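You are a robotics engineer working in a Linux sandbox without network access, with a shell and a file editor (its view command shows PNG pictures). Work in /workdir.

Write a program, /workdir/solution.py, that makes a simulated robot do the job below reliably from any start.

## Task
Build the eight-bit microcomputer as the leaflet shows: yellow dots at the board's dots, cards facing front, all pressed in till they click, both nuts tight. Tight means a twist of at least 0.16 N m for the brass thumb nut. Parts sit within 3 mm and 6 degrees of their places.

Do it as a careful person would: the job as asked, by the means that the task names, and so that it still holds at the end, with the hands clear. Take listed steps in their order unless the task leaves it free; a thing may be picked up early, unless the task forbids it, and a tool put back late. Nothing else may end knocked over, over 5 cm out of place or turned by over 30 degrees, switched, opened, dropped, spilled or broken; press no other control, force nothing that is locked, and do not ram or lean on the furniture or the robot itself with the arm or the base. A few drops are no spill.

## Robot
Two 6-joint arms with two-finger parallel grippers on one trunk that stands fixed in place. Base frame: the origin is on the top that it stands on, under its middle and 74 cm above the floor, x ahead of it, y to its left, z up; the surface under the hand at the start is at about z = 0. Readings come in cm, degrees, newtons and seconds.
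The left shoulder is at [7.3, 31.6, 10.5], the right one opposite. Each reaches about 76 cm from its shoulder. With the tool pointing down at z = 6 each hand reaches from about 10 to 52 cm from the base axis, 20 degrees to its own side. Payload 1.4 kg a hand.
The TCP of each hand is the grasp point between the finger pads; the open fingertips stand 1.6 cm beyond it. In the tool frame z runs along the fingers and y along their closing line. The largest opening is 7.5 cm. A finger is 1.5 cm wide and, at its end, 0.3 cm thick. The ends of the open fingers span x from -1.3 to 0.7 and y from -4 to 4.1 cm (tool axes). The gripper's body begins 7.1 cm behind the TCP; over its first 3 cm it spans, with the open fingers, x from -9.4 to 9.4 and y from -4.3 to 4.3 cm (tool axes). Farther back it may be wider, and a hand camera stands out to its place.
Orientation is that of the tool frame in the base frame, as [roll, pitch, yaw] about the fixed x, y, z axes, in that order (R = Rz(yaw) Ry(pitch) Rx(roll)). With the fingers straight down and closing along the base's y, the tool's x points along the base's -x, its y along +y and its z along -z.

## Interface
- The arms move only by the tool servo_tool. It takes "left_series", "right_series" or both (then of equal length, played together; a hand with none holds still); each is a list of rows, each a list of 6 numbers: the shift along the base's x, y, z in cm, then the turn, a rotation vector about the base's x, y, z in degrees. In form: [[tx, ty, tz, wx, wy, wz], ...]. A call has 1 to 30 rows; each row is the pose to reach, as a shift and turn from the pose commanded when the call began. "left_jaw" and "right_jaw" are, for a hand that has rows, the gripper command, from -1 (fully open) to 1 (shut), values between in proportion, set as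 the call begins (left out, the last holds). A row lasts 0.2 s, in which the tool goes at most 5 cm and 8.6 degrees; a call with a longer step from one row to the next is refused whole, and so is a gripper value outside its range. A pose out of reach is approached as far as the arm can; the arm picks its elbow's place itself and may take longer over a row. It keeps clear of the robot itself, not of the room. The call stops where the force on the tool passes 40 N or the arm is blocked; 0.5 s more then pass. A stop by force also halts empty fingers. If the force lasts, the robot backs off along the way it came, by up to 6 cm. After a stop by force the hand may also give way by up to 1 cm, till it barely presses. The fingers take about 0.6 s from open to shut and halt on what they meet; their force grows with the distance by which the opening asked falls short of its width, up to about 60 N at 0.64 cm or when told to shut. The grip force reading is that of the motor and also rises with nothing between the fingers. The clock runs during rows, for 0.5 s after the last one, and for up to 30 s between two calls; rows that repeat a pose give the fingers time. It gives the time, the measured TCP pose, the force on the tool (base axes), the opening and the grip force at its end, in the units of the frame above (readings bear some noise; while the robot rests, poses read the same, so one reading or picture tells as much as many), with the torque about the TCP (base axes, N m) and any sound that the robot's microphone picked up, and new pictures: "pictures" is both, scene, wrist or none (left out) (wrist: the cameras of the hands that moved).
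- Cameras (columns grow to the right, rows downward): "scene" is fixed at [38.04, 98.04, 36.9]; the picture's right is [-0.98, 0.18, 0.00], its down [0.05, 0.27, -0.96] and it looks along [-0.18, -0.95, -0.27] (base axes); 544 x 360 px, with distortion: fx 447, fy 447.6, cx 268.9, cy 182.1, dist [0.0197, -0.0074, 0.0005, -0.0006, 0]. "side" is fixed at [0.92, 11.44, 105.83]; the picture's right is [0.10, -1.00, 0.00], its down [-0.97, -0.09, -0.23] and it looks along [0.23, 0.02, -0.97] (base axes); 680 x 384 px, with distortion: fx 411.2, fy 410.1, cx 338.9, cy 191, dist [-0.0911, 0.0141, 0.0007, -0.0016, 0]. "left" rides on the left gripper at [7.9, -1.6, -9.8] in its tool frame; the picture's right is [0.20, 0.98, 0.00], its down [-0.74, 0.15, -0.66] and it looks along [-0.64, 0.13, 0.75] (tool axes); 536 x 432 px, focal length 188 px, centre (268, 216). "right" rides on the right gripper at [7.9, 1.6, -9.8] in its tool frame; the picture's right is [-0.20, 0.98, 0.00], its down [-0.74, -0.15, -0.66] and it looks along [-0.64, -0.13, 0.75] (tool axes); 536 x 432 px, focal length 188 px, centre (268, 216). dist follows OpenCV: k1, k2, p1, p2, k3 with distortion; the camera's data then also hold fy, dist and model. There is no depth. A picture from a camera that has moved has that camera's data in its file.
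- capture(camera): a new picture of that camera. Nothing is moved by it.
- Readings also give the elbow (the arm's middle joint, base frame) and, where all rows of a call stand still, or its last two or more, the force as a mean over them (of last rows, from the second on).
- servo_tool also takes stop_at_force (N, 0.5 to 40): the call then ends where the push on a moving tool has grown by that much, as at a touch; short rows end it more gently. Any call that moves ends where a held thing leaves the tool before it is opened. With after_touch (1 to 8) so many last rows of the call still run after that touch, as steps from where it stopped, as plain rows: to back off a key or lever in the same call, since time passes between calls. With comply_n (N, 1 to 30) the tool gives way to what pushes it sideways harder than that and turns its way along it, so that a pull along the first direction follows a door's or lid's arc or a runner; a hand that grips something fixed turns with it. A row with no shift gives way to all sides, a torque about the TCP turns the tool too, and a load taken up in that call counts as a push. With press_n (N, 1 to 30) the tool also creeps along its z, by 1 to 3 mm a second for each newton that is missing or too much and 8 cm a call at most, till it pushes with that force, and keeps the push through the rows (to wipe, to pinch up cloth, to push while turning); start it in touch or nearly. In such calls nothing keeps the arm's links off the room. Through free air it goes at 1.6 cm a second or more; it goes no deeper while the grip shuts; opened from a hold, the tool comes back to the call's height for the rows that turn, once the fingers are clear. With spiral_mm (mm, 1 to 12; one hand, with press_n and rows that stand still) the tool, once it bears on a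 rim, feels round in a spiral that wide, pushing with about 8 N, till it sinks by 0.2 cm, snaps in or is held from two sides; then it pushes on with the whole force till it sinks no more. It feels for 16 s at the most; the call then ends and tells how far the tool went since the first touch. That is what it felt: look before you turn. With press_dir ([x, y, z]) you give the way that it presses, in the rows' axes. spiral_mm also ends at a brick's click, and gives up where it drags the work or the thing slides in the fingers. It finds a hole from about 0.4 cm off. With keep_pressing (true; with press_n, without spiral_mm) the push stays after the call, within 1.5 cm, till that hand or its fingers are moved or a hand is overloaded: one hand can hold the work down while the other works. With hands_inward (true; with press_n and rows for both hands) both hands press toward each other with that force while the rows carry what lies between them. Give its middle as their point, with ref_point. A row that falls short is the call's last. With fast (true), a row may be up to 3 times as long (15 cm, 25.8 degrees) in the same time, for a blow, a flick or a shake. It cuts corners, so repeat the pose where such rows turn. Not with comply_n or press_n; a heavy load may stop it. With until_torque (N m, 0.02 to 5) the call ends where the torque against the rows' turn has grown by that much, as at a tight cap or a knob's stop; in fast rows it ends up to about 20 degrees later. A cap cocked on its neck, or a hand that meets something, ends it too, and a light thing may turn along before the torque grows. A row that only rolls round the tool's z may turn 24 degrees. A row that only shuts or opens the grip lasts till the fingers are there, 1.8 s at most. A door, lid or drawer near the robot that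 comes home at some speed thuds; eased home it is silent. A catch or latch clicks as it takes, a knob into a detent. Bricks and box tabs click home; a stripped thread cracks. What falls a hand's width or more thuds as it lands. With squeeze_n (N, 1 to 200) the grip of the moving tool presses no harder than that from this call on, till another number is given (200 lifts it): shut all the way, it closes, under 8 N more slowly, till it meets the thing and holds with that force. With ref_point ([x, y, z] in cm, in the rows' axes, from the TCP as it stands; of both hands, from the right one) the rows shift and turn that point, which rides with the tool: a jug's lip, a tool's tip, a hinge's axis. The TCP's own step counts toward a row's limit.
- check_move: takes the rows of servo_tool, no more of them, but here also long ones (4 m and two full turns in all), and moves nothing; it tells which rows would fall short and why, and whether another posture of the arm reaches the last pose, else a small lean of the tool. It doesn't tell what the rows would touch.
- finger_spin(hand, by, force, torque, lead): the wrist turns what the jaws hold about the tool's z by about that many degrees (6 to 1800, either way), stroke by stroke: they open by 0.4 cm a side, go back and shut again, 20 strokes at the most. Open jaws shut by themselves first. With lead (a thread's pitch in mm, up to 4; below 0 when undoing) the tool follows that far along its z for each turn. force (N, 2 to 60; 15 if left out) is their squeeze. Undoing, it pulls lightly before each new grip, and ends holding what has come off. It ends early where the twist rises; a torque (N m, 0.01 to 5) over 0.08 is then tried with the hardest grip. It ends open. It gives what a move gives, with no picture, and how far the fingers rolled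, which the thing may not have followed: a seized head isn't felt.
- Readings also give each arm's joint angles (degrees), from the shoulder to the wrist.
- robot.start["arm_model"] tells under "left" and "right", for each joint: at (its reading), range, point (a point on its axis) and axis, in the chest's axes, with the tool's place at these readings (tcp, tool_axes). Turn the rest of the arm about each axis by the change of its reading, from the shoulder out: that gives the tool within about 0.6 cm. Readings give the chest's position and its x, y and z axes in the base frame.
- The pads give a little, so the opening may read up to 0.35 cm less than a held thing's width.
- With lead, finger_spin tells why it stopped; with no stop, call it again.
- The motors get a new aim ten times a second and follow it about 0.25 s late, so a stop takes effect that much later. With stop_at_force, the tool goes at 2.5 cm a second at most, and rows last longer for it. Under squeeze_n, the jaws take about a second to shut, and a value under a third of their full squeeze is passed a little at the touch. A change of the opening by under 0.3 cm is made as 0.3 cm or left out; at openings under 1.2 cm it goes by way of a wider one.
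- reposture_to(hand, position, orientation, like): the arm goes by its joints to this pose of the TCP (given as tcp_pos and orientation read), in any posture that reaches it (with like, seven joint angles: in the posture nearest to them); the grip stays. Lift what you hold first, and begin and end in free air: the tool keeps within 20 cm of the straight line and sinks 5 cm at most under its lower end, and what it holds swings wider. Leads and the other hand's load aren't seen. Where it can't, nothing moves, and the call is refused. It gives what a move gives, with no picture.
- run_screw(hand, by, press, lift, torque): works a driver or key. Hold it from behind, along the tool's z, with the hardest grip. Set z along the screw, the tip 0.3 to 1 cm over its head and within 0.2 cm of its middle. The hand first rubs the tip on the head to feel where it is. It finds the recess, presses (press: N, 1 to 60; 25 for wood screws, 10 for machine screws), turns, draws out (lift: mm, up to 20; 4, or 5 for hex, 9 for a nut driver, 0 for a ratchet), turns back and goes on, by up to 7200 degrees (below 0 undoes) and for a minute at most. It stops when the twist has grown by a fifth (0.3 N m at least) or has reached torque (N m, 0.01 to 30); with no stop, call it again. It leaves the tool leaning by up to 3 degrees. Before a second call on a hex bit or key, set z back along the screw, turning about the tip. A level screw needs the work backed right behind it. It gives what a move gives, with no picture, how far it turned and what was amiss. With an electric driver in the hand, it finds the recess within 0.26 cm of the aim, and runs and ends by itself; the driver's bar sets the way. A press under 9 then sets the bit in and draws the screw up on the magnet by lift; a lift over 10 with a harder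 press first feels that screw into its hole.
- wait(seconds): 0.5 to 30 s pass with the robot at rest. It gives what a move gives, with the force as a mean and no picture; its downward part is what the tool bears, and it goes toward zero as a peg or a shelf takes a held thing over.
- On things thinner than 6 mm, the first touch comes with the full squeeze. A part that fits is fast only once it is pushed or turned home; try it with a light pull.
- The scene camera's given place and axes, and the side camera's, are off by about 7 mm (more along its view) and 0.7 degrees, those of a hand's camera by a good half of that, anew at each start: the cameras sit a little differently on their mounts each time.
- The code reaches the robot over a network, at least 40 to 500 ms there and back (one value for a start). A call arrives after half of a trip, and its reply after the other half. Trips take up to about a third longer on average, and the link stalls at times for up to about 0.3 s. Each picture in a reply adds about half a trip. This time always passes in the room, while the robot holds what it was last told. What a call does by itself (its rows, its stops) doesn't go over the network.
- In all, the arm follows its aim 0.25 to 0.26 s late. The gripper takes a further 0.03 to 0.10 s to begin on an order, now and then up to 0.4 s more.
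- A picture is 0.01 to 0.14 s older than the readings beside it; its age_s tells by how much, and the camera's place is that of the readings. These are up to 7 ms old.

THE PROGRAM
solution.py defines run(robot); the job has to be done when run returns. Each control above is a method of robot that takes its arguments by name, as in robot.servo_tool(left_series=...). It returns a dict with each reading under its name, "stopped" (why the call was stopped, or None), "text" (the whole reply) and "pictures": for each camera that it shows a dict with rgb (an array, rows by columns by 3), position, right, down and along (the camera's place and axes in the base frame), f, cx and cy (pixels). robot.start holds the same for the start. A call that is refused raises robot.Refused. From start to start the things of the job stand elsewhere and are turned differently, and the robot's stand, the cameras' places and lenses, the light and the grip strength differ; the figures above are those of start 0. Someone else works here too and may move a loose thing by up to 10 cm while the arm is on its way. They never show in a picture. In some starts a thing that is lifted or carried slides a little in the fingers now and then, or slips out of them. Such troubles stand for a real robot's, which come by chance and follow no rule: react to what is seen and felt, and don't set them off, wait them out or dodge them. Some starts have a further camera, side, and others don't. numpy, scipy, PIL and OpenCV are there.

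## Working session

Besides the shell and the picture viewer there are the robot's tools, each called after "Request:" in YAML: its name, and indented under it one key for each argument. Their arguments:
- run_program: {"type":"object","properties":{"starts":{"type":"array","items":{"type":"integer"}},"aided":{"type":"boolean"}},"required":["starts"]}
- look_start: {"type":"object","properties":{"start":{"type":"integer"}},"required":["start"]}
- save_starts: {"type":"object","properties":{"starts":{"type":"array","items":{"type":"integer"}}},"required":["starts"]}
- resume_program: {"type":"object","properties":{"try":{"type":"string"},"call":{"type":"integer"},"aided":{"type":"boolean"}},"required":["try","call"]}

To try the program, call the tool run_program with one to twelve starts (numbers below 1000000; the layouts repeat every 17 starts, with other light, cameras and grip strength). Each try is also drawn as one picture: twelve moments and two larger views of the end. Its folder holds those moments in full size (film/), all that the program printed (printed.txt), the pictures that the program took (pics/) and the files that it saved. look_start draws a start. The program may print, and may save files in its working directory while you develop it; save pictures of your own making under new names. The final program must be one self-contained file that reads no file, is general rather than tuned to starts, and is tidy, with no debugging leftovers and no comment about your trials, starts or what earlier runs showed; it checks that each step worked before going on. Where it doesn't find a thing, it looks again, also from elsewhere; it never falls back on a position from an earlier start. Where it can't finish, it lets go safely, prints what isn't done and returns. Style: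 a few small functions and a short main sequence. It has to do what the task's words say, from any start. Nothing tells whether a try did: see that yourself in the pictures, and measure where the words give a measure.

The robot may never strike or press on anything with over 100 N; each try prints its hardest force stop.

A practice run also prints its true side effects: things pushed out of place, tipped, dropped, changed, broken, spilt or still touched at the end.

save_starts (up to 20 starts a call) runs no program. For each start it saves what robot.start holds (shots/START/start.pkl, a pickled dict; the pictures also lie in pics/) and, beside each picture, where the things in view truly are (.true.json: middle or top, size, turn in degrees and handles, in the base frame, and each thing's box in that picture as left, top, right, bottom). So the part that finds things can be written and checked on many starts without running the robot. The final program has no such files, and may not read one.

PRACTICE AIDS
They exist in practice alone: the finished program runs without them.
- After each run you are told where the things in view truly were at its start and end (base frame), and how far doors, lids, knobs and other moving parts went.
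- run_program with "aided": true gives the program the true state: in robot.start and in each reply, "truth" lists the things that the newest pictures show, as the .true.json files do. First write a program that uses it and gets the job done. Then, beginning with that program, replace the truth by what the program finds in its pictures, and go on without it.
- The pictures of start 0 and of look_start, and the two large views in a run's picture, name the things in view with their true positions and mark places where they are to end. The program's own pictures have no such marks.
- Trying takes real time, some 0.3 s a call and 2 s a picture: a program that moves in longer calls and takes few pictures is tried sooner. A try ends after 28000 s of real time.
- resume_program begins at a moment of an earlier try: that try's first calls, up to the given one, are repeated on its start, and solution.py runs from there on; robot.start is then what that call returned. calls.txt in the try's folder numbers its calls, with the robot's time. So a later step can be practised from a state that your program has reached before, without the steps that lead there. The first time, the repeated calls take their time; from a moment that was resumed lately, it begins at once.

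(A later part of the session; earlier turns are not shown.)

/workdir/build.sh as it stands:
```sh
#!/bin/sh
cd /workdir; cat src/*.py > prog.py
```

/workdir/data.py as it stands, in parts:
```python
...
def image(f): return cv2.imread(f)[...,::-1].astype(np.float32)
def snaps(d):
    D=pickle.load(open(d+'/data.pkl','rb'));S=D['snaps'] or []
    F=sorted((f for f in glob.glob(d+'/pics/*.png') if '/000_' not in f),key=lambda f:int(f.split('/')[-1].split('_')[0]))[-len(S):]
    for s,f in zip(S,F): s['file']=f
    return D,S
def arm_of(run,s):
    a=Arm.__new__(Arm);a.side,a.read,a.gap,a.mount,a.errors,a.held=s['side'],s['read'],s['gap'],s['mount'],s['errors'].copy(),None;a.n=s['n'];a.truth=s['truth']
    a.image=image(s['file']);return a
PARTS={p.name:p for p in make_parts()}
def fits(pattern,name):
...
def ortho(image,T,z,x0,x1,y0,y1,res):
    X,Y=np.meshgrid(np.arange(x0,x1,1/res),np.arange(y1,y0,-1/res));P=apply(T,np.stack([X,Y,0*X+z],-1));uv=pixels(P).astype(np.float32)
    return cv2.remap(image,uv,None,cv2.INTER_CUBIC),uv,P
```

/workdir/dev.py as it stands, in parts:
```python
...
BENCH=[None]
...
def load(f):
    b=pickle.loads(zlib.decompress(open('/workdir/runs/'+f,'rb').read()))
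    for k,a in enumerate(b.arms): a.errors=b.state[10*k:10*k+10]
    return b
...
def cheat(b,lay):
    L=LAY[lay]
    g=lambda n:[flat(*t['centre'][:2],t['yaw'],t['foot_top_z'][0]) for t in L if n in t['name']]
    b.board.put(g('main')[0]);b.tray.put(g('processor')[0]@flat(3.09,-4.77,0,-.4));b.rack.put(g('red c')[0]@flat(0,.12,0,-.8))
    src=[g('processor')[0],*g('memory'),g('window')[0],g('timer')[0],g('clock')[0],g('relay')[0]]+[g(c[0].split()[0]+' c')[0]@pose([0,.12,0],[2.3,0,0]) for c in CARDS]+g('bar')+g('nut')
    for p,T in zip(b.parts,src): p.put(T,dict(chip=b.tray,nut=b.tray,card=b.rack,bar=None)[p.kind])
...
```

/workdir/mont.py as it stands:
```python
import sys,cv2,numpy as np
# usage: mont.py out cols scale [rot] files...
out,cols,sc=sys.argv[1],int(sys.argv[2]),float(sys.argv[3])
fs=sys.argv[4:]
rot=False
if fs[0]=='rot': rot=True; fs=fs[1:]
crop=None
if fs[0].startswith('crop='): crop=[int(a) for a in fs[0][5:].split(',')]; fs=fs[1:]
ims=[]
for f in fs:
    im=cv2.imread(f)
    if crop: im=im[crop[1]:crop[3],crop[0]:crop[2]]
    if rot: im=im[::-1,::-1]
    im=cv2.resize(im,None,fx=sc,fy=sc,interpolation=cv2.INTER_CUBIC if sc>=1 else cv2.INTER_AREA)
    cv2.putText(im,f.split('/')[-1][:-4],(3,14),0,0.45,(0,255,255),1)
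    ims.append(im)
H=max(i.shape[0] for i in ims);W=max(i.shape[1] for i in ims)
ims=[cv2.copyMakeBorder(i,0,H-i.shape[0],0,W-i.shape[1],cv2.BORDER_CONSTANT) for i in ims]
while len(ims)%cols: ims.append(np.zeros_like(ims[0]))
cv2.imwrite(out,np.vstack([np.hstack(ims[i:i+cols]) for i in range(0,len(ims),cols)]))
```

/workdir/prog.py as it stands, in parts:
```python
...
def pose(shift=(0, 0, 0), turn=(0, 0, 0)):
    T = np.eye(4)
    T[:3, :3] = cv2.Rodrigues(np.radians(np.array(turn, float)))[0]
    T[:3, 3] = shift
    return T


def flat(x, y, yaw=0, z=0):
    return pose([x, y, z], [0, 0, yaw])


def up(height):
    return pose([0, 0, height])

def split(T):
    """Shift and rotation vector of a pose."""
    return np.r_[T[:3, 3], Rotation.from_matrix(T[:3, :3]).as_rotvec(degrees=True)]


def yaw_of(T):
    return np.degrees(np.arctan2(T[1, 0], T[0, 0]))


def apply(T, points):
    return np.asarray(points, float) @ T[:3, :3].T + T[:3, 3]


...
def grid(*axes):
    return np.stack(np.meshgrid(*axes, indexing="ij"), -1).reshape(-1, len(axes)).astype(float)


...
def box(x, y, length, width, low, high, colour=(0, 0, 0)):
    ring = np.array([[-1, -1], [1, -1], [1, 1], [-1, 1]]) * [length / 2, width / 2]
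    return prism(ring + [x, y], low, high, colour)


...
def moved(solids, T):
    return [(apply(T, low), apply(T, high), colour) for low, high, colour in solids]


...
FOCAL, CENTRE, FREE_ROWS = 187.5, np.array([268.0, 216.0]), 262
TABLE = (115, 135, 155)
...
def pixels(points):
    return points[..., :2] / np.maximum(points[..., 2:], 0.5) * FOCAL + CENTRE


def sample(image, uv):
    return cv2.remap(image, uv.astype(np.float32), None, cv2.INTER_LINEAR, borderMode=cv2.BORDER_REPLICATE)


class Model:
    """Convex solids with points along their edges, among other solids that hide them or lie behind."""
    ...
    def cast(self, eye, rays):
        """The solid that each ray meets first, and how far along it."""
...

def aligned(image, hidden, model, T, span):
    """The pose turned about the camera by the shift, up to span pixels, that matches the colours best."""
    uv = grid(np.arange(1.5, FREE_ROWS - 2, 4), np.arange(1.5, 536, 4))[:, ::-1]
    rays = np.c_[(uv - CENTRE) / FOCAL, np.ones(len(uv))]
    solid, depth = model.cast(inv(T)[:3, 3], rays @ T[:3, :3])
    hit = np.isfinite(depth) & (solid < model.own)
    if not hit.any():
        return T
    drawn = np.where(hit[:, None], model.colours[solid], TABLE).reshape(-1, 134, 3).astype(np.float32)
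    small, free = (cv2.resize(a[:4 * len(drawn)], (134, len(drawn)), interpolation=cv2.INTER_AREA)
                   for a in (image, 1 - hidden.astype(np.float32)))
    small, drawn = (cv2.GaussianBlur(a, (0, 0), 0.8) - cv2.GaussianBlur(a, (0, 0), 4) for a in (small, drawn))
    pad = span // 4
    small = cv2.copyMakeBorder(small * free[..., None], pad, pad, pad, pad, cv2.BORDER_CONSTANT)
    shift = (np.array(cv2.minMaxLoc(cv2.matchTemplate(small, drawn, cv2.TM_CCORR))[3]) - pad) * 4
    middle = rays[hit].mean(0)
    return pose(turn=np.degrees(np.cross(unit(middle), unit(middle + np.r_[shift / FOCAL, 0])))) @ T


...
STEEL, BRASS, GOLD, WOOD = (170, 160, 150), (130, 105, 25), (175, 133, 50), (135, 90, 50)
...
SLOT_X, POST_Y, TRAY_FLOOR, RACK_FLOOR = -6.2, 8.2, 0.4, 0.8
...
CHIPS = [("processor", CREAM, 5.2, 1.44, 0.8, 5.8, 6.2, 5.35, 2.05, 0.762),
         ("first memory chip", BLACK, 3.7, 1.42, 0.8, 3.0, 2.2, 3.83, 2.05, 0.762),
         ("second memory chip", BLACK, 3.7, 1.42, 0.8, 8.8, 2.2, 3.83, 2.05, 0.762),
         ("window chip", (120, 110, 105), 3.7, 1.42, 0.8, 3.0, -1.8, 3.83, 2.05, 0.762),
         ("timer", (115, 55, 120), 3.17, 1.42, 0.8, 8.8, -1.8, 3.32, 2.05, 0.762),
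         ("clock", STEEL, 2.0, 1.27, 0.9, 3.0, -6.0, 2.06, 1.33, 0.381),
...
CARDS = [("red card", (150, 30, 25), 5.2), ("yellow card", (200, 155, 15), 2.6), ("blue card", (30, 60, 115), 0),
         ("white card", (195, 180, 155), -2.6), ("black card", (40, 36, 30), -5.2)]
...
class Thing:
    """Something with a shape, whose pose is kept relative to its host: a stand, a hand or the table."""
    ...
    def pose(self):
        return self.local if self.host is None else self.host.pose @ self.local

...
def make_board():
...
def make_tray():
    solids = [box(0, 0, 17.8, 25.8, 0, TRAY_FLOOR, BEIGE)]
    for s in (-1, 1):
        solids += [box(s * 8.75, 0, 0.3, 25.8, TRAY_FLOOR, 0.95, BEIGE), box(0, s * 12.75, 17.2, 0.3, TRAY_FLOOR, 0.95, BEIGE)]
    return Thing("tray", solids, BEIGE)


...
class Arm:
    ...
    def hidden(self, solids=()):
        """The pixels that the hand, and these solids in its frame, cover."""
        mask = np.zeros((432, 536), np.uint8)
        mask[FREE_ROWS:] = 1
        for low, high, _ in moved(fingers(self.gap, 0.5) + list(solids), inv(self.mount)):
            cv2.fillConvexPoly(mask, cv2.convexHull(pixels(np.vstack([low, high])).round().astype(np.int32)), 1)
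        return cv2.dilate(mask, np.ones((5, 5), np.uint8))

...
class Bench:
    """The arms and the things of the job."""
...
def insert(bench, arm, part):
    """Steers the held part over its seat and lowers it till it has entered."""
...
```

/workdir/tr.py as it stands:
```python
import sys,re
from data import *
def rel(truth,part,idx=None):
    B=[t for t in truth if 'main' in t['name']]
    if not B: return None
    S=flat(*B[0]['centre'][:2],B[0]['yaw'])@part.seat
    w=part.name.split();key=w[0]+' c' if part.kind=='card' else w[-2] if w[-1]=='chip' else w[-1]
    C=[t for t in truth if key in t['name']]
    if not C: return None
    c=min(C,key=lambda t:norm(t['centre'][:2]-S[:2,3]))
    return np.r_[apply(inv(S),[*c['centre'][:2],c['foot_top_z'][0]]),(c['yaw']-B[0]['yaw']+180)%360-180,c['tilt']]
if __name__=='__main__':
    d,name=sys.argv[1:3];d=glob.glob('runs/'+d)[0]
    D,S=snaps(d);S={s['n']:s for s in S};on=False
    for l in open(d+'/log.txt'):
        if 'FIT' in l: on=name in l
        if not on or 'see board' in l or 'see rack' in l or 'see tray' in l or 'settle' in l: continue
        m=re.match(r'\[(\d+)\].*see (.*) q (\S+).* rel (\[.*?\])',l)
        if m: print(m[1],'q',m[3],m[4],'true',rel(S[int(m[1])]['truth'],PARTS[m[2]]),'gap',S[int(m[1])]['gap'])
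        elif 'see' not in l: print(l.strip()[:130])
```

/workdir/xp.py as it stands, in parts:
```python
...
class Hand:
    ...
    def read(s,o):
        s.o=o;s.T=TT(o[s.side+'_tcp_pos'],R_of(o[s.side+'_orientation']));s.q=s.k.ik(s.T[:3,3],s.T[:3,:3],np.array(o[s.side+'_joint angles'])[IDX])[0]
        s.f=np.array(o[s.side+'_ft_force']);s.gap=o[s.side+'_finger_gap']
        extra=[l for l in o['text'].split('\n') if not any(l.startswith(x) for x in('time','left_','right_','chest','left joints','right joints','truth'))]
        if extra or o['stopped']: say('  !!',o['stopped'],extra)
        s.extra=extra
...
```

```bash
cd /workdir; cat > /tmp/a.py <<'E'
import sys;sys.path.insert(0,'/workdir')
from data import *
rows=[]
for run,name in (('024_start34','white card'),('024_start36','yellow card'),('024_start37','red card'),('024_start39','blue card')):
    F=list(fits(run,name));pre=[f for f in F if not f['held']][-1];post=[f for f in F if f['held']]
    ims=[]
    for f in (pre,post[0],post[2]):
        x0,y0=215,95
        im=cv2.resize(f['image'][y0:y0+150,x0:x0+56].astype(np.uint8)[...,::-1].copy(),None,fx=6,fy=6,interpolation=cv2.INTER_CUBIC) if 0 else None
        c=pixels(apply(post[0]['T'],[0,0,3.5]));x0=int(c[0]-14)-8;y0=45
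        im=cv2.resize(f['image'][y0:y0+165,x0:x0+44].astype(np.uint8)[...,::-1].copy(),None,fx=3.5,fy=5,interpolation=cv2.INTER_CUBIC)
        P=[[s*2.1,t*.4,z] for s in(1,-1) for t in(1,-1) for z in(6.2,)]+[[s*4.6,0,z] for s in(1,-1) for z in(6.1,.8)]
        for p in (pixels(apply(f['T'],P))-[x0,y0]+.5)*[3.5,5]-.5: cv2.circle(im,tuple(int(a) for a in p),2,(255,255,0),-1)
        ims.append(im[::-1,::-1])
    rows+=ims
cv2.imwrite('/workdir/v/m.png',np.hstack(rows))
E
python3 /tmp/a.py
```

```text
(no output)
```

View /workdir/v/m.png

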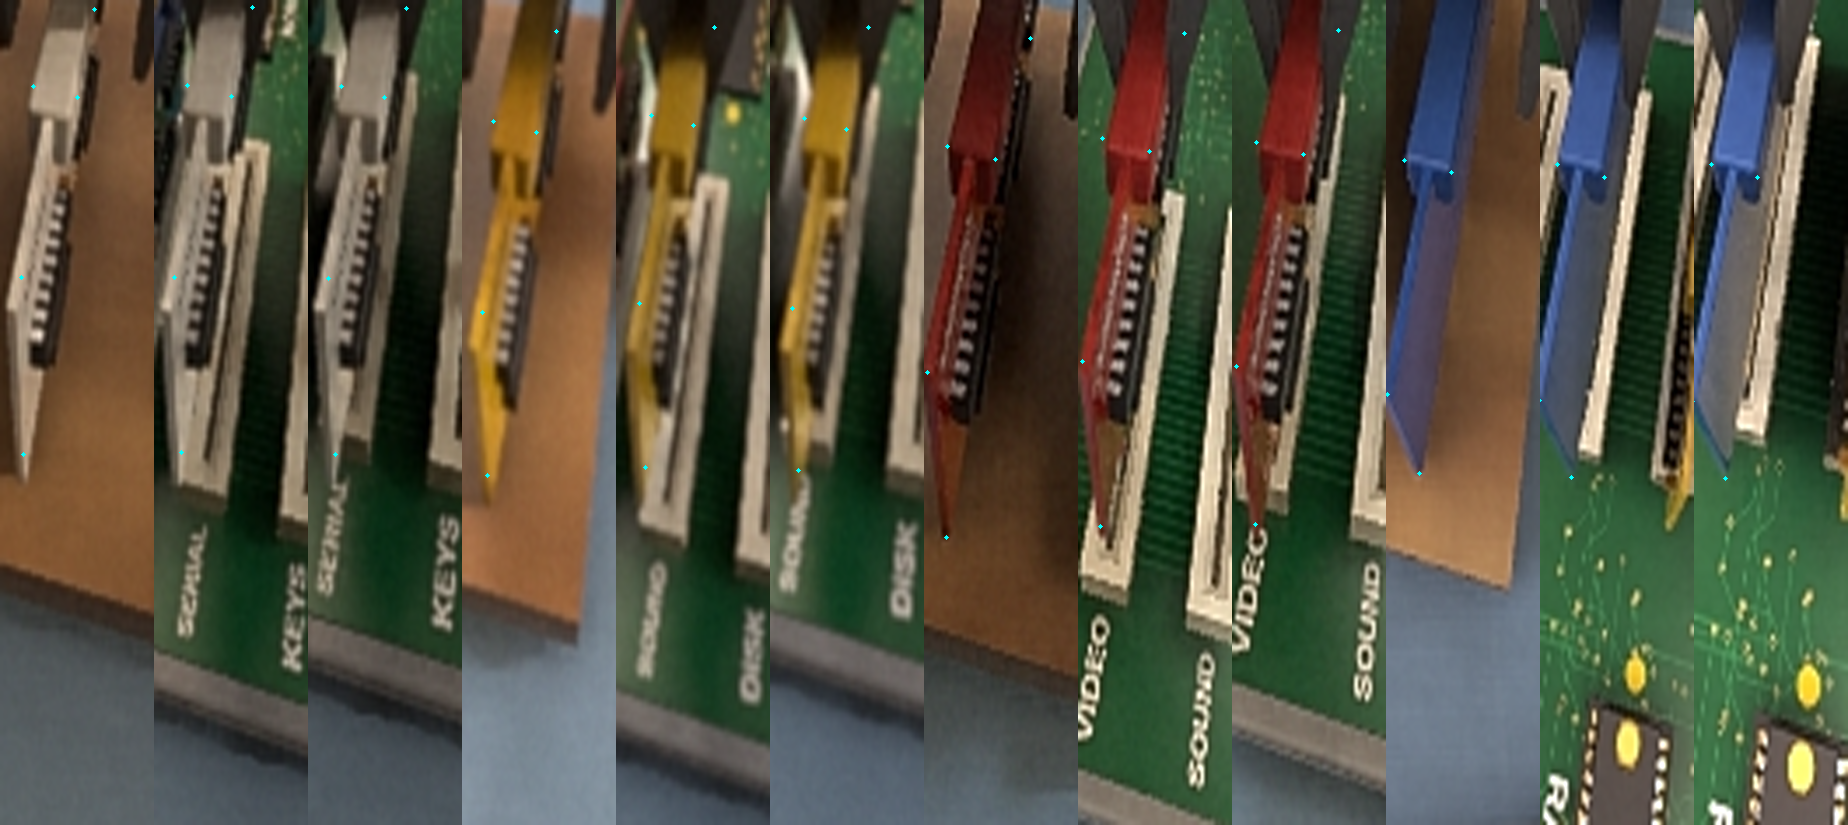

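```bash
cd /workdir && R=runs/024_start; python3 mont.py v/m.png 2 0.85 ${R}34/0486_rack.jpg ${R}36/0636_rack.jpg $(ls ${R}35/*_rack.jpg | sed -n '3p') $(ls ${R}35/*_rack.jpg | tail -1); grep -E "see rack|FIT.*card" ${R}35/log.txt | cut -c1-90; python3 - <<'E'
import pickle
from prog import *
for s in (34,36):
    D=pickle.load(open('/workdir/runs/024_start%d/data.pkl'%s,'rb'))
    for x in D['snaps']:
        if x['n'] in (486,636,23,26,28) and x['truth']: print(s,x['n'],[(t['name'][:5],t['centre'][:2],t['yaw'],t['tilt']) for t in x['truth'] if 'card' in t['name']])
E
```

```text
[24]    see rack (40,) q 0.34 [-0.11 -0.49  0.01 -0.07  0.04  1.13]
[655] FIT red card real 820 cpu 47
[662]    see rack (24,) q 0.27 [-0.39  0.14  0.   -0.06  0.78 -0.96]
[664]    see rack (0,) q 0.24 [0. 0. 0. 0. 0. 0.]
[667] FIT yellow card real 835 cpu 47
[670]    see rack (24,) q 0.35 [ 0.05 -0.14 -0.04 -0.32 -0.08  0.56]
[672]    see rack (0,) q 0.35 [ 0.14  0.03 -0.13 -0.3  -0.29 -0.25]
[675]    see rack (0,) q 0.32 [-0.17 -0.02  0.09  0.25  0.09  0.26]
[678]    see rack (0,) q 0.32 [ 0.05 -0.04 -0.02 -0.1  -0.01  0.03]
[702] FIT blue card real 881 cpu 50
[706]    see rack (24,) q 0.29 [-0.01 -0.07  0.06  0.43 -0.27 -0.01]
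[708]    see rack (0,) q 0.27 [ 0.03 -0.01 -0.09  0.15  0.23  0.02]
[710]    see rack (0,) q 0.28 [-0.02  0.02 -0.    0.05  0.18 -0.02]
[730] FIT white card real 919 cpu 52
[733]    see rack (24,) q 0.27 [-0.15 -0.1   0.01 -0.6  -0.22  0.24]
[735]    see rack (0,) q 0.25 [ 0.  0.  0.  0. -0.  0.]
[738] FIT black card real 927 cpu 53
[741]    see rack (24,) q 0.05 [ 0.  0.  0.  0. -0.  0.]
34 28 [('red c', [30.4, 45.1], -75.0, 2), ('yello', [22.3, 42.9], -75.0, 2), ('blue ', [38.5, 47.3], -75.0, 2), ('white', [34.5, 46.2], -75.0, 2), ('black', [26.4, 44.0], -75.0, 2)]
34 486 [('red c', [43.1, 21.0], -88.0, 0), ('yello', [40.6, 20.9], -89.0, 2), ('blue ', [37.9, 20.9], -89.0, 0), ('white', [34.5, 46.2], -75.0, 3), ('black', [26.3, 44.0], -75.0, 3)]
36 28 [('red c', [32.6, 40.0], -86.0, 2), ('yello', [24.2, 39.4], -86.0, 2), ('blue ', [40.9, 40.7], -86.0, 2), ('white', [36.7, 40.3], -86.0, 2), ('black', [28.4, 39.7], -86.0, 2)]
36 636 [('red c', [39.8, 22.3], -89.0, 0), ('yello', [24.2, 39.4], -86.0, 2), ('blue ', [40.9, 40.7], -86.0, 2), ('white', [36.7, 40.3], -86.0, 2), ('black', [28.4, 39.7], -86.0, 2)]
```

View /workdir/v/m.png

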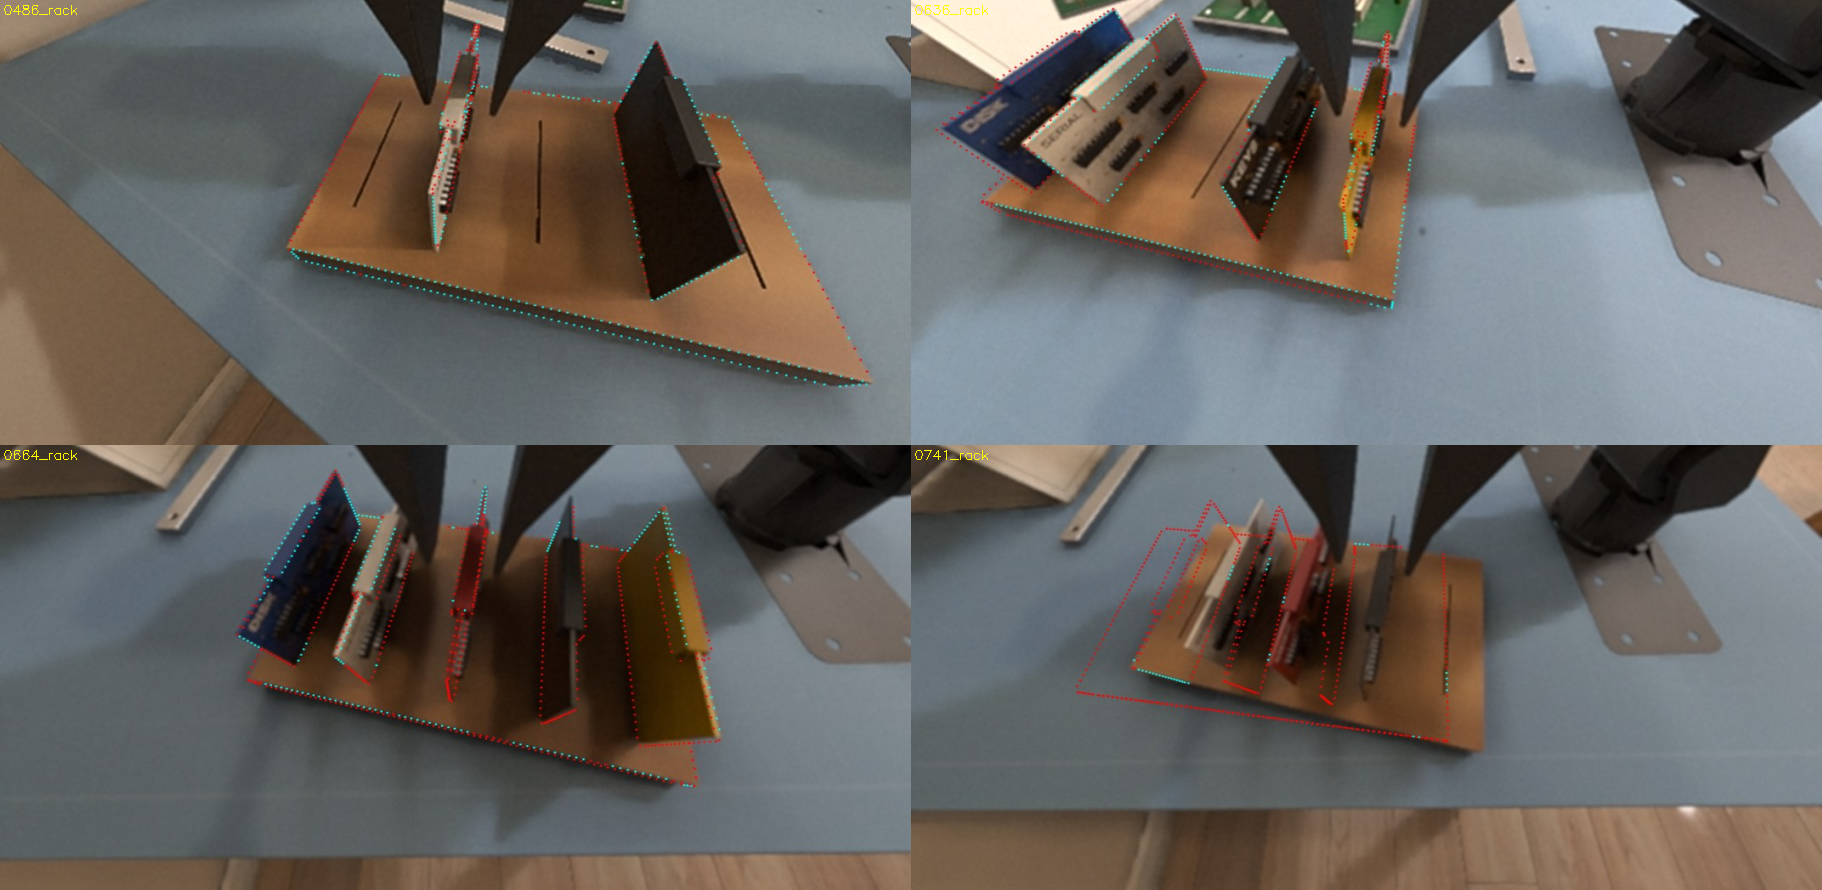

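```bash
cd /workdir && cat > /tmp/a.py <<'E'
import sys;sys.path.insert(0,'/workdir')
from data import *
for d in sorted(glob.glob('/workdir/runs/02[345]_*')):
    D,S=snaps(d);out=[]
    for side in('right','left'):
        ims=np.array([image(s['file'])[:262] for s in S[:8] if s['side']==side]).reshape(-1,3)[::7]
        t=ims[(ims[:,2]>ims[:,0]*1.05)&(ims.sum(1)>150)]
        im=image([s for s in S if s['side']==side][1]['file'])[:262].mean(2)
        g=lambda s:np.percentile(np.hypot(*np.gradient(cv2.GaussianBlur(im,(0,0),s) if s else im)),99.5)
        out.append('%s %.2f %s sharp %.2f'%(side[0],len(t)/len(ims),np.median(t,0),g(0)/g(2)))
    print(d[-11:],*out)
E
python3 /tmp/a.py
```

```text
023_start17 r 0.36 [125. 137. 146.] sharp 2.61 l 0.39 [110. 122. 130.] sharp 2.54
023_start19 r 0.38 [126. 144. 154.] sharp 4.25 l 0.31 [125. 135. 138.] sharp 2.86
023_start20 r 0.44 [113. 131. 141.] sharp 3.83 l 0.44 [116. 135. 145.] sharp 2.43
023_start22 r 0.35 [128. 140. 146.] sharp 3.60 l 0.33 [125. 137. 142.] sharp 2.15
023_start23 r 0.39 [116. 132. 141.] sharp 4.85 l 0.39 [117. 134. 140.] sharp 3.11
023_start24 r 0.30 [109. 126. 136.] sharp 2.93 l 0.42 [102. 117. 126.] sharp 3.40
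023_start25 r 0.40 [122. 137. 145.] sharp 3.19 l 0.40 [117. 134. 144.] sharp 2.25
023_start26 r 0.43 [122. 138. 148.] sharp 3.88 l 0.35 [115. 130. 133.] sharp 2.87
023_start29 r 0.47 [119. 133. 147.] sharp 3.55 l 0.39 [120. 133. 140.] sharp 3.44
023_start30 r 0.43 [123. 138. 147.] sharp 4.85 l 0.40 [113. 129. 139.] sharp 2.68
024_start34 r 0.39 [102. 120. 131.] sharp 2.71 l 0.37 [108. 120. 124.] sharp 3.13
024_start35 r 0.42 [126. 143. 153.] sharp 2.11 l 0.40 [118. 130. 137.] sharp 2.30
024_start36 r 0.39 [112. 136. 155.] sharp 3.91 l 0.36 [133. 148. 160.] sharp 2.64
024_start37 r 0.43 [116. 136. 145.] sharp 4.41 l 0.45 [118. 137. 147.] sharp 4.24
024_start38 r 0.41 [114. 133. 144.] sharp 4.15 l 0.40 [119. 132. 138.] sharp 3.27
024_start39 r 0.26 [181. 190. 196.] sharp 2.38 l 0.38 [136. 154. 169.] sharp 3.70
025_start51 r 0.39 [142. 164. 177.] sharp 2.94 l 0.41 [110. 125. 137.] sharp 3.03
025_start52 r 0.44 [119. 139. 154.] sharp 2.90 l 0.41 [110. 123. 134.] sharp 2.06
025_start53 r 0.36 [121. 133. 142.] sharp 3.00 l 0.40 [108. 126. 143.] sharp 2.98
025_start54 r 0.43 [125. 142. 152.] sharp 3.50 l 0.44 [113. 132. 143.] sharp 3.03
```

```bash
cd /workdir && cat > /tmp/a.py <<'E'
import sys;sys.path.insert(0,'/workdir')
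from data import *
def gain(ims):
    p=np.array(ims)[:,:262:3,::3].reshape(-1,3)+20;r=p[:,2]/p[:,0]
    return TABLE/(np.median(p[r>np.percentile(r,75)],0)-20)
def feat(c): l=np.log(np.asarray(c,float)+12);return np.stack([l[...,0]-l[...,1],l[...,2]-l[...,1],l.mean(-1)],-1)
b0=make_board();tray=make_tray();rack=Thing("rack",[box(0,0,11.2,21.2,0,1.6,WOOD)],WOOD)
acc={}
for d in sorted(glob.glob('/workdir/runs/02[45]_*')):
    D,S=snaps(d);G={s:gain([image(x['file']) for x in S[:8] if x['side']==s]) for s in('left','right')}
    for f in fits(d.split('/')[-1],''):
        if f['q']<.3 or f['n']%3: continue
        th={'board':b0,'tray':tray,'rack':rack}.get(f['name']) or PARTS[f['name']]
        sol=list(th.solids);names=['%s%d'%(th.name,i) for i in range(len(sol))]
        if th is b0: names=['steel','pcb']+['slot']*5+['socket','dot','row','row']*7+['post','stud']*2
        if th is tray: names=['tray']+['rim']*4
        for n,L in f['on'].items(): sol+=moved(PARTS[n].solids,L);names+=['%s%d'%(n,i) for i in range(len(PARTS[n].solids))]
        if f['held'] and f['name']==f['held'][0]: names=['held '+n for n in names]
        m=Model(sol,5);uv=grid(np.arange(2,260,2),np.arange(2,534,2))[:,::-1];T=f['T']
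        if th.name in PARTS: c=pixels(T[:3,3]);uv=uv[norm(uv-c,axis=1)<90]
        k,dep=m.cast(inv(T)[:3,3],np.c_[(uv-CENTRE)/FOCAL,np.ones(len(uv))]@T[:3,:3])
        ok=np.isfinite(dep)&(sample(f['hidden'],uv[None])[0]==0);col=(sample(f['image'],uv[:,None])[:,0] if len(uv)<32000 else f['image'][uv[:,1].astype(int),uv[:,0].astype(int)])*G[f['side']]
        for i in np.unique(k[ok]):
            acc.setdefault(names[i].replace('first ','').replace('second ','').replace('back ','').replace('front ',''),[]).append(np.median(col[ok&(k==i)],0))
for n,v in sorted(acc.items()):
    if len(v)>3: F=feat(v);print('%-22s'%n,'%4d'%len(v),np.median(v,0).round(),np.median(F,0),'spread',(np.percentile(F,92,0)-np.percentile(F,8,0))/2.8)
E
python3 /tmp/a.py
```

```text
Traceback (most recent call last):
  File "/tmp/a.py", line 22, in <module>
    ok=np.isfinite(dep)&(sample(f['hidden'],uv[None])[0]==0);col=(sample(f['image'],uv[:,None])[:,0] if len(uv)<32000 else f['image'][uv[:,1].astype(int),uv[:,0].astype(int)])*G[f['side']]
                         ~~~~~~^^^^^^^^^^^^^^^^^^^^^^
  File "/workdir/prog.py", line 89, in sample
    return cv2.remap(image, uv.astype(np.float32), None, cv2.INTER_LINEAR, borderMode=cv2.BORDER_REPLICATE)
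           ~~~~~~~~~^^^^^^^^^^^^^^^^^^^^^^^^^^^^^^^^^^^^^^^^^^^^^^^^^^^^^^^^^^^^^^^^^^^^^^^^^^^^^^^^^^^^^^^
cv2.error: OpenCV(4.12.0) /io/opencv/modules/imgproc/src/imgwarp.cpp:1713: error: (-215:Assertion failed) dst.cols < SHRT_MAX && dst.rows < SHRT_MAX && src.cols < SHRT_MAX && src.rows < SHRT_MAX in function 'remap'
```

```bash
cd /workdir && python3 - <<'E'
s=open('/tmp/a.py').read()
a=s.index("        ok=np.isfinite");b=s.index("        for i in np.unique")
s=s[:a]+"        ij=uv[:,1].astype(int),uv[:,0].astype(int);ok=np.isfinite(dep)&(f['hidden'][ij]==0);col=f['image'][ij]*G[f['side']]\n"+s[b:]
open('/tmp/a.py','w').write(s)
E
python3 /tmp/a.py
```

```text
bar0                     32 [142. 133. 128.] [ 0.06 -0.03  4.98] spread [0.04 0.02 0.26]
bar1                     17 [91. 80. 73.] [ 0.1  -0.1   4.52] spread [0.03 0.04 0.26]
bar2                      5 [146. 138. 132.] [ 0.05 -0.03  5.01] spread [0.03 0.03 0.06]
black card0              45 [39. 28. 17.] [ 0.25 -0.26  3.63] spread [0.09 0.07 0.3 ]
black card1              45 [41. 37. 34.] [ 0.09 -0.07  3.91] spread [0.02 0.03 0.22]
black card2              13 [65. 51. 36.] [ 0.28 -0.32  4.14] spread [0.1  0.13 0.17]
blue card0               72 [32. 39. 57.] [-0.12  0.27  3.98] spread [0.12 0.14 0.31]
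blue card1               72 [44. 57. 86.] [-0.23  0.4   4.29] spread [0.08 0.09 0.29]
clock0                  106 [170. 155. 143.] [ 0.06 -0.08  5.12] spread [0.05 0.06 0.31]
clock1                  100 [207. 186. 124.] [ 0.12 -0.4   5.22] spread [0.08 0.18 0.2 ]
dot                    1334 [182. 155.  50.] [ 0.14 -0.91  4.82] spread [0.06 0.37 0.25]
held clock0              17 [67. 62. 55.] [ 0.07 -0.08  4.3 ] spread [0.02 0.01 0.09]
held clock1              17 [135. 105.  40.] [ 0.22 -0.79  4.56] spread [0.02 0.05 0.09]
held memory chip0        49 [30. 27. 24.] [ 0.07 -0.1   3.65] spread [0.02 0.03 0.13]
held memory chip1        49 [136. 110.  30.] [ 0.2  -1.01  4.53] spread [0.02 0.18 0.15]
held nut0                29 [64. 45. 10.] [ 0.28 -0.97  3.83] spread [0.02 0.08 0.29]
held nut1                29 [28. 21.  0.] [ 0.35 -0.75  3.31] spread [0.12 0.32 0.35]
held processor0          25 [138. 126. 109.] [ 0.08 -0.12  4.92] spread [0.02 0.04 0.09]
held processor1          25 [156. 128.  73.] [ 0.19 -0.56  4.84] spread [0.03 0.08 0.11]
held processor2          25 [106.  78.  36.] [ 0.27 -0.73  4.37] spread [0.01 0.08 0.1 ]
held relay0               9 [28. 52. 93.] [-0.44  0.51  4.18] spread [0.06 0.03 0.08]
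held relay1               9 [145. 118.  53.] [ 0.2  -0.75  4.77] spread [0.02 0.22 0.15]
held timer0               9 [63. 43. 59.] [0.35 0.29 4.19] spread [0.03 0.03 0.08]
held timer1               9 [157. 119.  54.] [ 0.22 -0.71  4.74] spread [0.01 0.04 0.07]
held timer2               9 [123.  87.  40.] [ 0.3  -0.67  4.48] spread [0.01 0.09 0.16]
held window chip0        25 [74. 71. 70.] [ 0.04 -0.02  4.43] spread [0.01 0.01 0.09]
held window chip1        25 [159. 131.  52.] [ 0.18 -0.81  4.74] spread [0.01 0.13 0.15]
memory chip0            226 [50. 45. 41.] [ 0.07 -0.08  4.04] spread [0.02 0.05 0.28]
memory chip1            175 [207. 178.  62.] [ 0.15 -0.88  4.99] spread [0.08 0.27 0.23]
nut0                    119 [114.  82.  30.] [ 0.3  -0.91  4.37] spread [0.1  0.34 0.34]
nut1                     89 [50. 32.  2.] [ 0.37 -1.02  3.55] spread [0.15 0.46 0.45]
pcb                     273 [44. 83. 51.] [-0.49 -0.4   4.24] spread [0.09 0.05 0.13]
post                    370 [67. 59. 21.] [ 0.11 -0.84  4.04] spread [0.16 0.19 0.25]
processor0               83 [202. 187. 159.] [ 0.07 -0.1   5.27] spread [0.05 0.04 0.24]
processor1               69 [204. 188. 122.] [ 0.14 -0.37  5.21] spread [0.07 0.12 0.12]
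processor2               45 [184. 148.  89.] [ 0.18 -0.46  5.  ] spread [0.11 0.29 0.3 ]
rack0                    36 [102.  73.  48.] [ 0.29 -0.33  4.41] spread [0.02 0.04 0.17]
red card0                83 [67. 30. 22.] [ 0.57 -0.25  3.89] spread [0.21 0.11 0.3 ]
red card1                80 [98. 40. 36.] [ 0.85 -0.11  4.19] spread [0.17 0.04 0.3 ]
red card2                 4 [73. 51. 35.] [ 0.29 -0.22  4.18] spread [0.09 0.09 0.17]
relay0                   81 [ 43.  63. 111.] [-0.32  0.44  4.33] spread [0.12 0.16 0.32]
relay1                   65 [202. 179. 131.] [ 0.09 -0.34  5.17] spread [0.08 0.26 0.18]
rim                     207 [140. 127. 113.] [ 0.08 -0.11  4.93] spread [0.03 0.04 0.14]
row                    2459 [80. 68. 48.] [ 0.14 -0.32  4.33] spread [0.06 0.11 0.4 ]
slot                   1269 [118. 109.  92.] [ 0.07 -0.14  4.77] spread [0.03 0.04 0.31]
socket                 1571 [44. 42. 34.] [ 0.06 -0.14  3.95] spread [0.12 0.12 0.43]
steel                   273 [128. 128. 127.] [ 0.01 -0.    4.94] spread [0.02 0.02 0.12]
stud                    188 [110. 103.  97.] [ 0.07 -0.06  4.75] spread [0.04 0.05 0.23]
timer0                  111 [111.  73.  94.] [0.35 0.24 4.65] spread [0.06 0.11 0.21]
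timer1                   79 [210. 183.  98.] [ 0.15 -0.55  5.14] spread [0.06 0.23 0.16]
timer2                  104 [161. 119.  66.] [ 0.27 -0.58  4.8 ] spread [0.08 0.23 0.31]
tray                     67 [178. 163. 146.] [ 0.08 -0.11  5.16] spread [0.02 0.01 0.09]
white card0              44 [83. 71. 62.] [ 0.12 -0.12  4.42] spread [0.06 0.04 0.32]
white card1              44 [139. 124. 111.] [ 0.08 -0.09  4.91] spread [0.03 0.03 0.19]
window chip0            104 [127. 118. 116.] [ 0.05 -0.02  4.88] spread [0.02 0.04 0.22]
window chip1             86 [207. 191.  89.] [ 0.14 -0.64  5.09] spread [0.08 0.24 0.14]
yellow card0             79 [100.  79.  25.] [ 0.22 -0.73  4.29] spread [0.06 0.26 0.38]
yellow card1             79 [148. 114.  31.] [ 0.25 -1.03  4.55] spread [0.04 0.19 0.33]
yellow card2              7 [67. 56. 48.] [ 0.15 -0.18  4.23] spread [0.08 0.19 0.2 ]
```

```bash
cd /workdir && cat > /tmp/a.py <<'E'
import sys;sys.path.insert(0,'/workdir')
from data import *
acc={}
for f in list(fits('024_start3[4679]','rack'))+list(fits('024_start3[4679]','board')):
    if f['q']<.35: continue
    for n,L in f['on'].items():
        if 'card' not in n: continue
        T=f['T']@L;eye=inv(T)[:3,3]
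        if eye[1]>-5: continue
        others=sum([moved(PARTS[m].solids,inv(L)@M) for m,M in f['on'].items() if m!=n and ('card' in m or m=='bar')],[])
        F=T@pose([0,0,0],[90,0,0]);im,uv,P=ortho(f['image'],F,0.3,-5.2,5.2,0,6.8,36)
        w=(sample(1-f['hidden'],uv)*(np.abs(uv-CENTRE)<CENTRE).all(2)).astype(float)
        if others:
            k,dep=Model(others,9).cast(eye,apply(inv(T),P[::4,::4].reshape(-1,3))-eye);w*=cv2.resize((dep>1).reshape(P[::4,::4].shape[:2]).astype(np.float32),w.shape[::-1])
        w*=(abs(eye[1])/norm(eye-[0,0,3])**2)**4
        a=acc.setdefault(n,[0,0]);a[0]=a[0]+im*w[...,None];a[1]=a[1]+w[...,None]
out=[]
for n,(s,w) in acc.items():
    im=np.clip(s/(w+1e-12)*1.8,0,255).astype(np.uint8)[...,::-1].copy()
    for x in range(-5,6): cv2.line(im,(int((x+5.2)*36),0),(int((x+5.2)*36),8),(255,255,0))
    for z in range(7): cv2.line(im,(0,int((6.8-z)*36)),(8,int((6.8-z)*36)),(255,255,0))
    out.append(im)
cv2.imwrite('/workdir/v/m.png',np.hstack(out))
E
python3 /tmp/a.py
```

```text
(no output)
```

View /workdir/v/m.png

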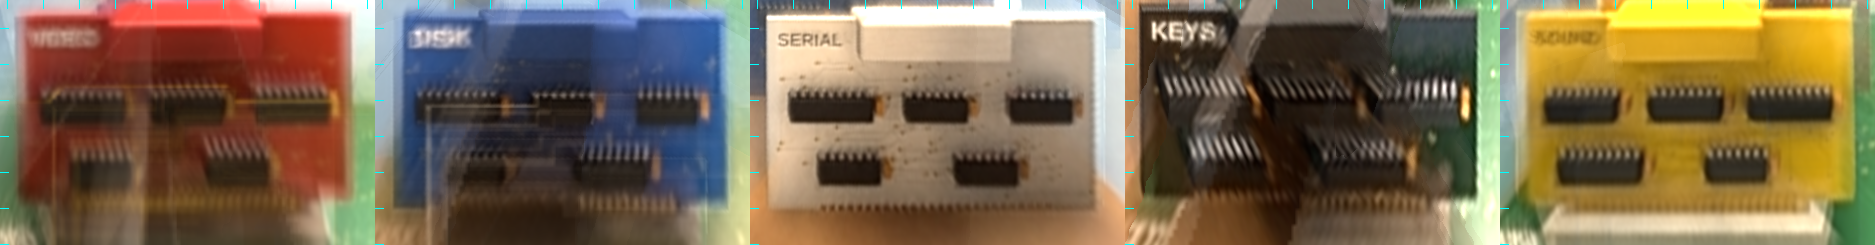

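```bash
cd /workdir && cp prog.py prog_ctx3.py && python3 - <<'E'
s=open('src/b_vision.py').read()
a=s.index("def aligned(")
s=s[:a]+'''def tones(colours):
    """Red and blue against green, and brightness, as logarithms."""
    return np.log(np.asarray(colours, np.float32) + 12) @ np.float32([[1, 0, 1 / 3], [-1, -1, 1 / 3], [0, 1, 1 / 3]])


def swatches(solids, grain, ground=None):
    """Points on the solids' tops and on the ground around them, with their tones and the colour group of each."""
    model, eye = Model(solids, 99), np.array([0, 0, 999])
    reach = np.abs(np.vstack([low for low, _, _ in solids])).max(0)[:2] + grain * (0 if ground is None else 3.5)
    xy = grid(*(grain * np.arange(-(r // grain), r // grain + 1) for r in reach))
    solid, depth = model.cast(eye, np.c_[xy, np.full(len(xy), -999)])
    hit = np.isfinite(depth)
    points = np.c_[xy, 999 * (1 - np.where(hit, depth, np.median(depth[hit])))]
    colours = np.where(hit[:, None], model.colours[solid], ground or 0)
    apart = norm(xy[:, None] - xy[hit], axis=2).min(1) > 1.5 * grain
    picked = [np.flatnonzero((colours == colour).all(1) & (hit | apart)) for colour in np.unique(colours, axis=0)]
    picked = [np.random.default_rng(0).permutation(group)[:4 + int(1.5 * len(group) ** 0.5)] for group in picked if len(group) > 2]
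    order = np.concatenate(picked)
    return points[order], tones(colours[order]), np.repeat(np.eye(len(picked)), [len(group) for group in picked], 0)


def likeness(image, hidden, sample_set, poses):
    """How well the picture's colours agree with swatches at each of these poses before the camera, up to 1."""
    points, wanted, groups = sample_set
    picture, scores = np.dstack([tones(image), 1 - np.float32(hidden)]), [[]]
    picture[[0, -1], :, 3] = picture[:, [0, -1], 3] = 0
    spread = np.c_[0.06 + 0.3 * np.abs(wanted[:, :2] - [0.07, -0.09]), np.full(len(points), 0.3)].astype(np.float32)
    for T in np.split(np.float32(poses), range(3000, len(poses), 3000)) if len(poses) else []:
        found = sample(picture, pixels(points.astype(np.float32) @ T[:, :3, :3].transpose(0, 2, 1) + T[:, None, :3, 3]))
        miss, seen = found[..., :3] - wanted, found[..., 3]
        miss[..., 2] -= 0.7 * ((miss[..., 2] * seen).sum(1) / (seen.sum(1) + 1e-3))[:, None]
        agreement = seen / (1 + ((miss / spread) ** 2).sum(2) / 3) ** 2
        scores.append(np.exp(np.log(0.02 + agreement @ groups / (0.7 * seen @ groups + 0.3 * groups.sum(0))).mean(1)))
    return np.concatenate(scores)
'''
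open('src/b_vision.py','w').write(s)
s=open('src/a_geo.py').read()
s=s.replace('''def flat(x, y, yaw=0, z=0):
    return pose([x, y, z], [0, 0, yaw])
''','''def flat(x, y, yaw=0, z=0):
    """A pose, or an array of poses, turned about the vertical."""
    x, y, c, s, z, one = np.broadcast_arrays(x, y, np.cos(np.radians(yaw)), np.sin(np.radians(yaw)), z, 1.0)
    nil = 0 * one
    return np.stack([c, -s, nil, x, s, c, nil, y, nil, nil, one, z, nil, nil, nil, one], -1).reshape(*x.shape, 4, 4)
''')
open('src/a_geo.py','w').write(s)
E
./build.sh; cat > ev.py <<'E'
import os;os.chdir('/tmp')
import sys;sys.path.insert(0,'/workdir')
import dev,prog,time,data
from dev import *
from data import snaps,arm_of,image,fits as old_fits,PARTS
import glob
class R:
    start={s+k:v for s,y in(('left',30),('right',-30)) for k,v in(('_tcp_pos',[35,y,12]),('_orientation',[180,0,180]),('_finger_gap',7.5),('_wrist_torque',[0,0,0]),('_ft_force',[0,0,0]),('_finger_force',0))}|dict(text='',time=0,stopped=None)
def gain(ims):
    p=np.array(ims)[:,:262:3,::3].reshape(-1,3)+20;r=p[:,2]/p[:,0]
    return np.float32(TABLE/(np.median(p[r>np.percentile(r,75)],0)-20))
def session(d):
    D,S=snaps(d);b=Bench(R());BENCH[0]=b;t=Bench(R());cheat(t,int(d.split('start')[1])%17)
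    G={s:gain([image(x['file']) for x in S[:8] if x['side']==s]) for s in('left','right')}
    M={s['side']:s['mount'] for s in S};V=[]
    for s in S[:12 if '023_' in d else 8]:
        a=arm_of(d,s);a.mount=M[a.side];a.errors=b.arms[a.side=='right'].errors;a.image=a.image*G[a.side];V.append(a)
    return b,t,V
def sessions(p='02[345]_*'): return sorted(glob.glob('/workdir/runs/'+p))
E
cat > /tmp/a.py <<'E'
import sys;sys.path.insert(0,'/workdir')
from ev import *
PCB=(44,83,51)
S=dict(board=(swatches([box(0,0,24.55,18.35,0,1.4,PCB)]+[box(SLOT_X,y,7.65,1.21,1.4,2.6,(150,138,115)) for *_,y in CARDS]+[box(c[5],c[6],c[7],c[8],1.4,1.83,(55,50,42)) for c in CHIPS],.6,TABLE),1.2,360,8),
 tray=(swatches([box(0,0,17.8,25.8,0,.4,(178,163,146))],.6,TABLE),1.5,180,8),
 bar=(swatches([box(0,0,1.8,18.6,0,1,(142,133,128))],.35,TABLE),.8,180,5))
for d in sessions():
    b,t,V=session(d);out=[];t0=time.time()
    for n,(sw,step,full,dy) in S.items():
        G=grid(np.arange(5,56,step),np.arange(-45,66,step),np.arange(0,full,dy));P=flat(*G.T);tr=dict(board=t.board,tray=t.tray,bar=t.parts[12])[n].pose
        good=(norm(G[:,:2]-tr[:2,3],axis=1)<5)&(np.abs((G[:,2]-yaw_of(tr)+full/2)%full-full/2)<15);bg=bb=0
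        for v in V[:8]:
            c=apply(inv(v.camera),P[:,:3,3]);i=np.flatnonzero((np.abs(pixels(c)-[268,140])<[268,140]).all(1)&(norm(c,axis=1)<45)&(c[:,2]>5))
            s=likeness(v.image,v.hidden(),sw,inv(v.camera)@P[i])
            bg=max(bg,s[good[i]].max(initial=0));bb=max(bb,s[~good[i]].max(initial=0))
        out.append('%s %.2f/%.2f'%(n,bg,bb))
    print(d[-11:],*out,'%.0fs'%(time.time()-t0),flush=True)
E
python3 /tmp/a.py
```

```text
023_start17 board 0.44/0.37 tray 0.78/0.75 bar 0.80/0.69 7s
023_start19 board 0.40/0.33 tray 0.80/0.78 bar 0.72/0.65 7s
023_start20 board 0.47/0.41 tray 0.75/0.72 bar 0.77/0.75 8s
023_start22 board 0.44/0.39 tray 0.83/0.72 bar 0.73/0.75 8s
023_start23 board 0.45/0.35 tray 0.83/0.77 bar 0.78/0.68 10s
023_start24 board 0.44/0.34 tray 0.77/0.69 bar 0.73/0.68 10s
023_start25 board 0.44/0.35 tray 0.76/0.74 bar 0.71/0.70 9s
023_start26 board 0.47/0.42 tray 0.72/0.72 bar 0.77/0.68 8s
023_start29 board 0.51/0.41 tray 0.67/0.66 bar 0.52/0.62 9s
023_start30 board 0.43/0.37 tray 0.70/0.64 bar 0.75/0.68 9s
024_start34 board 0.41/0.36 tray 0.78/0.79 bar 0.78/0.70 9s
024_start35 board 0.46/0.43 tray 0.75/0.70 bar 0.67/0.67 9s
024_start36 board 0.43/0.35 tray 0.81/0.79 bar 0.76/0.65 9s
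024_start37 board 0.43/0.40 tray 0.76/0.74 bar 0.74/0.74 10s
024_start38 board 0.38/0.32 tray 0.80/0.76 bar 0.68/0.64 10s
024_start39 board 0.39/0.38 tray 0.79/0.69 bar 0.75/0.79 10s
025_start51 board 0.41/0.37 tray 0.76/0.75 bar 0.80/0.69 9s
025_start52 board 0.51/0.43 tray 0.73/0.71 bar 0.66/0.65 9s
025_start53 board 0.42/0.35 tray 0.86/0.77 bar 0.65/0.65 9s
025_start54 board 0.48/0.41 tray 0.74/0.73 bar 0.77/0.73 10s
```

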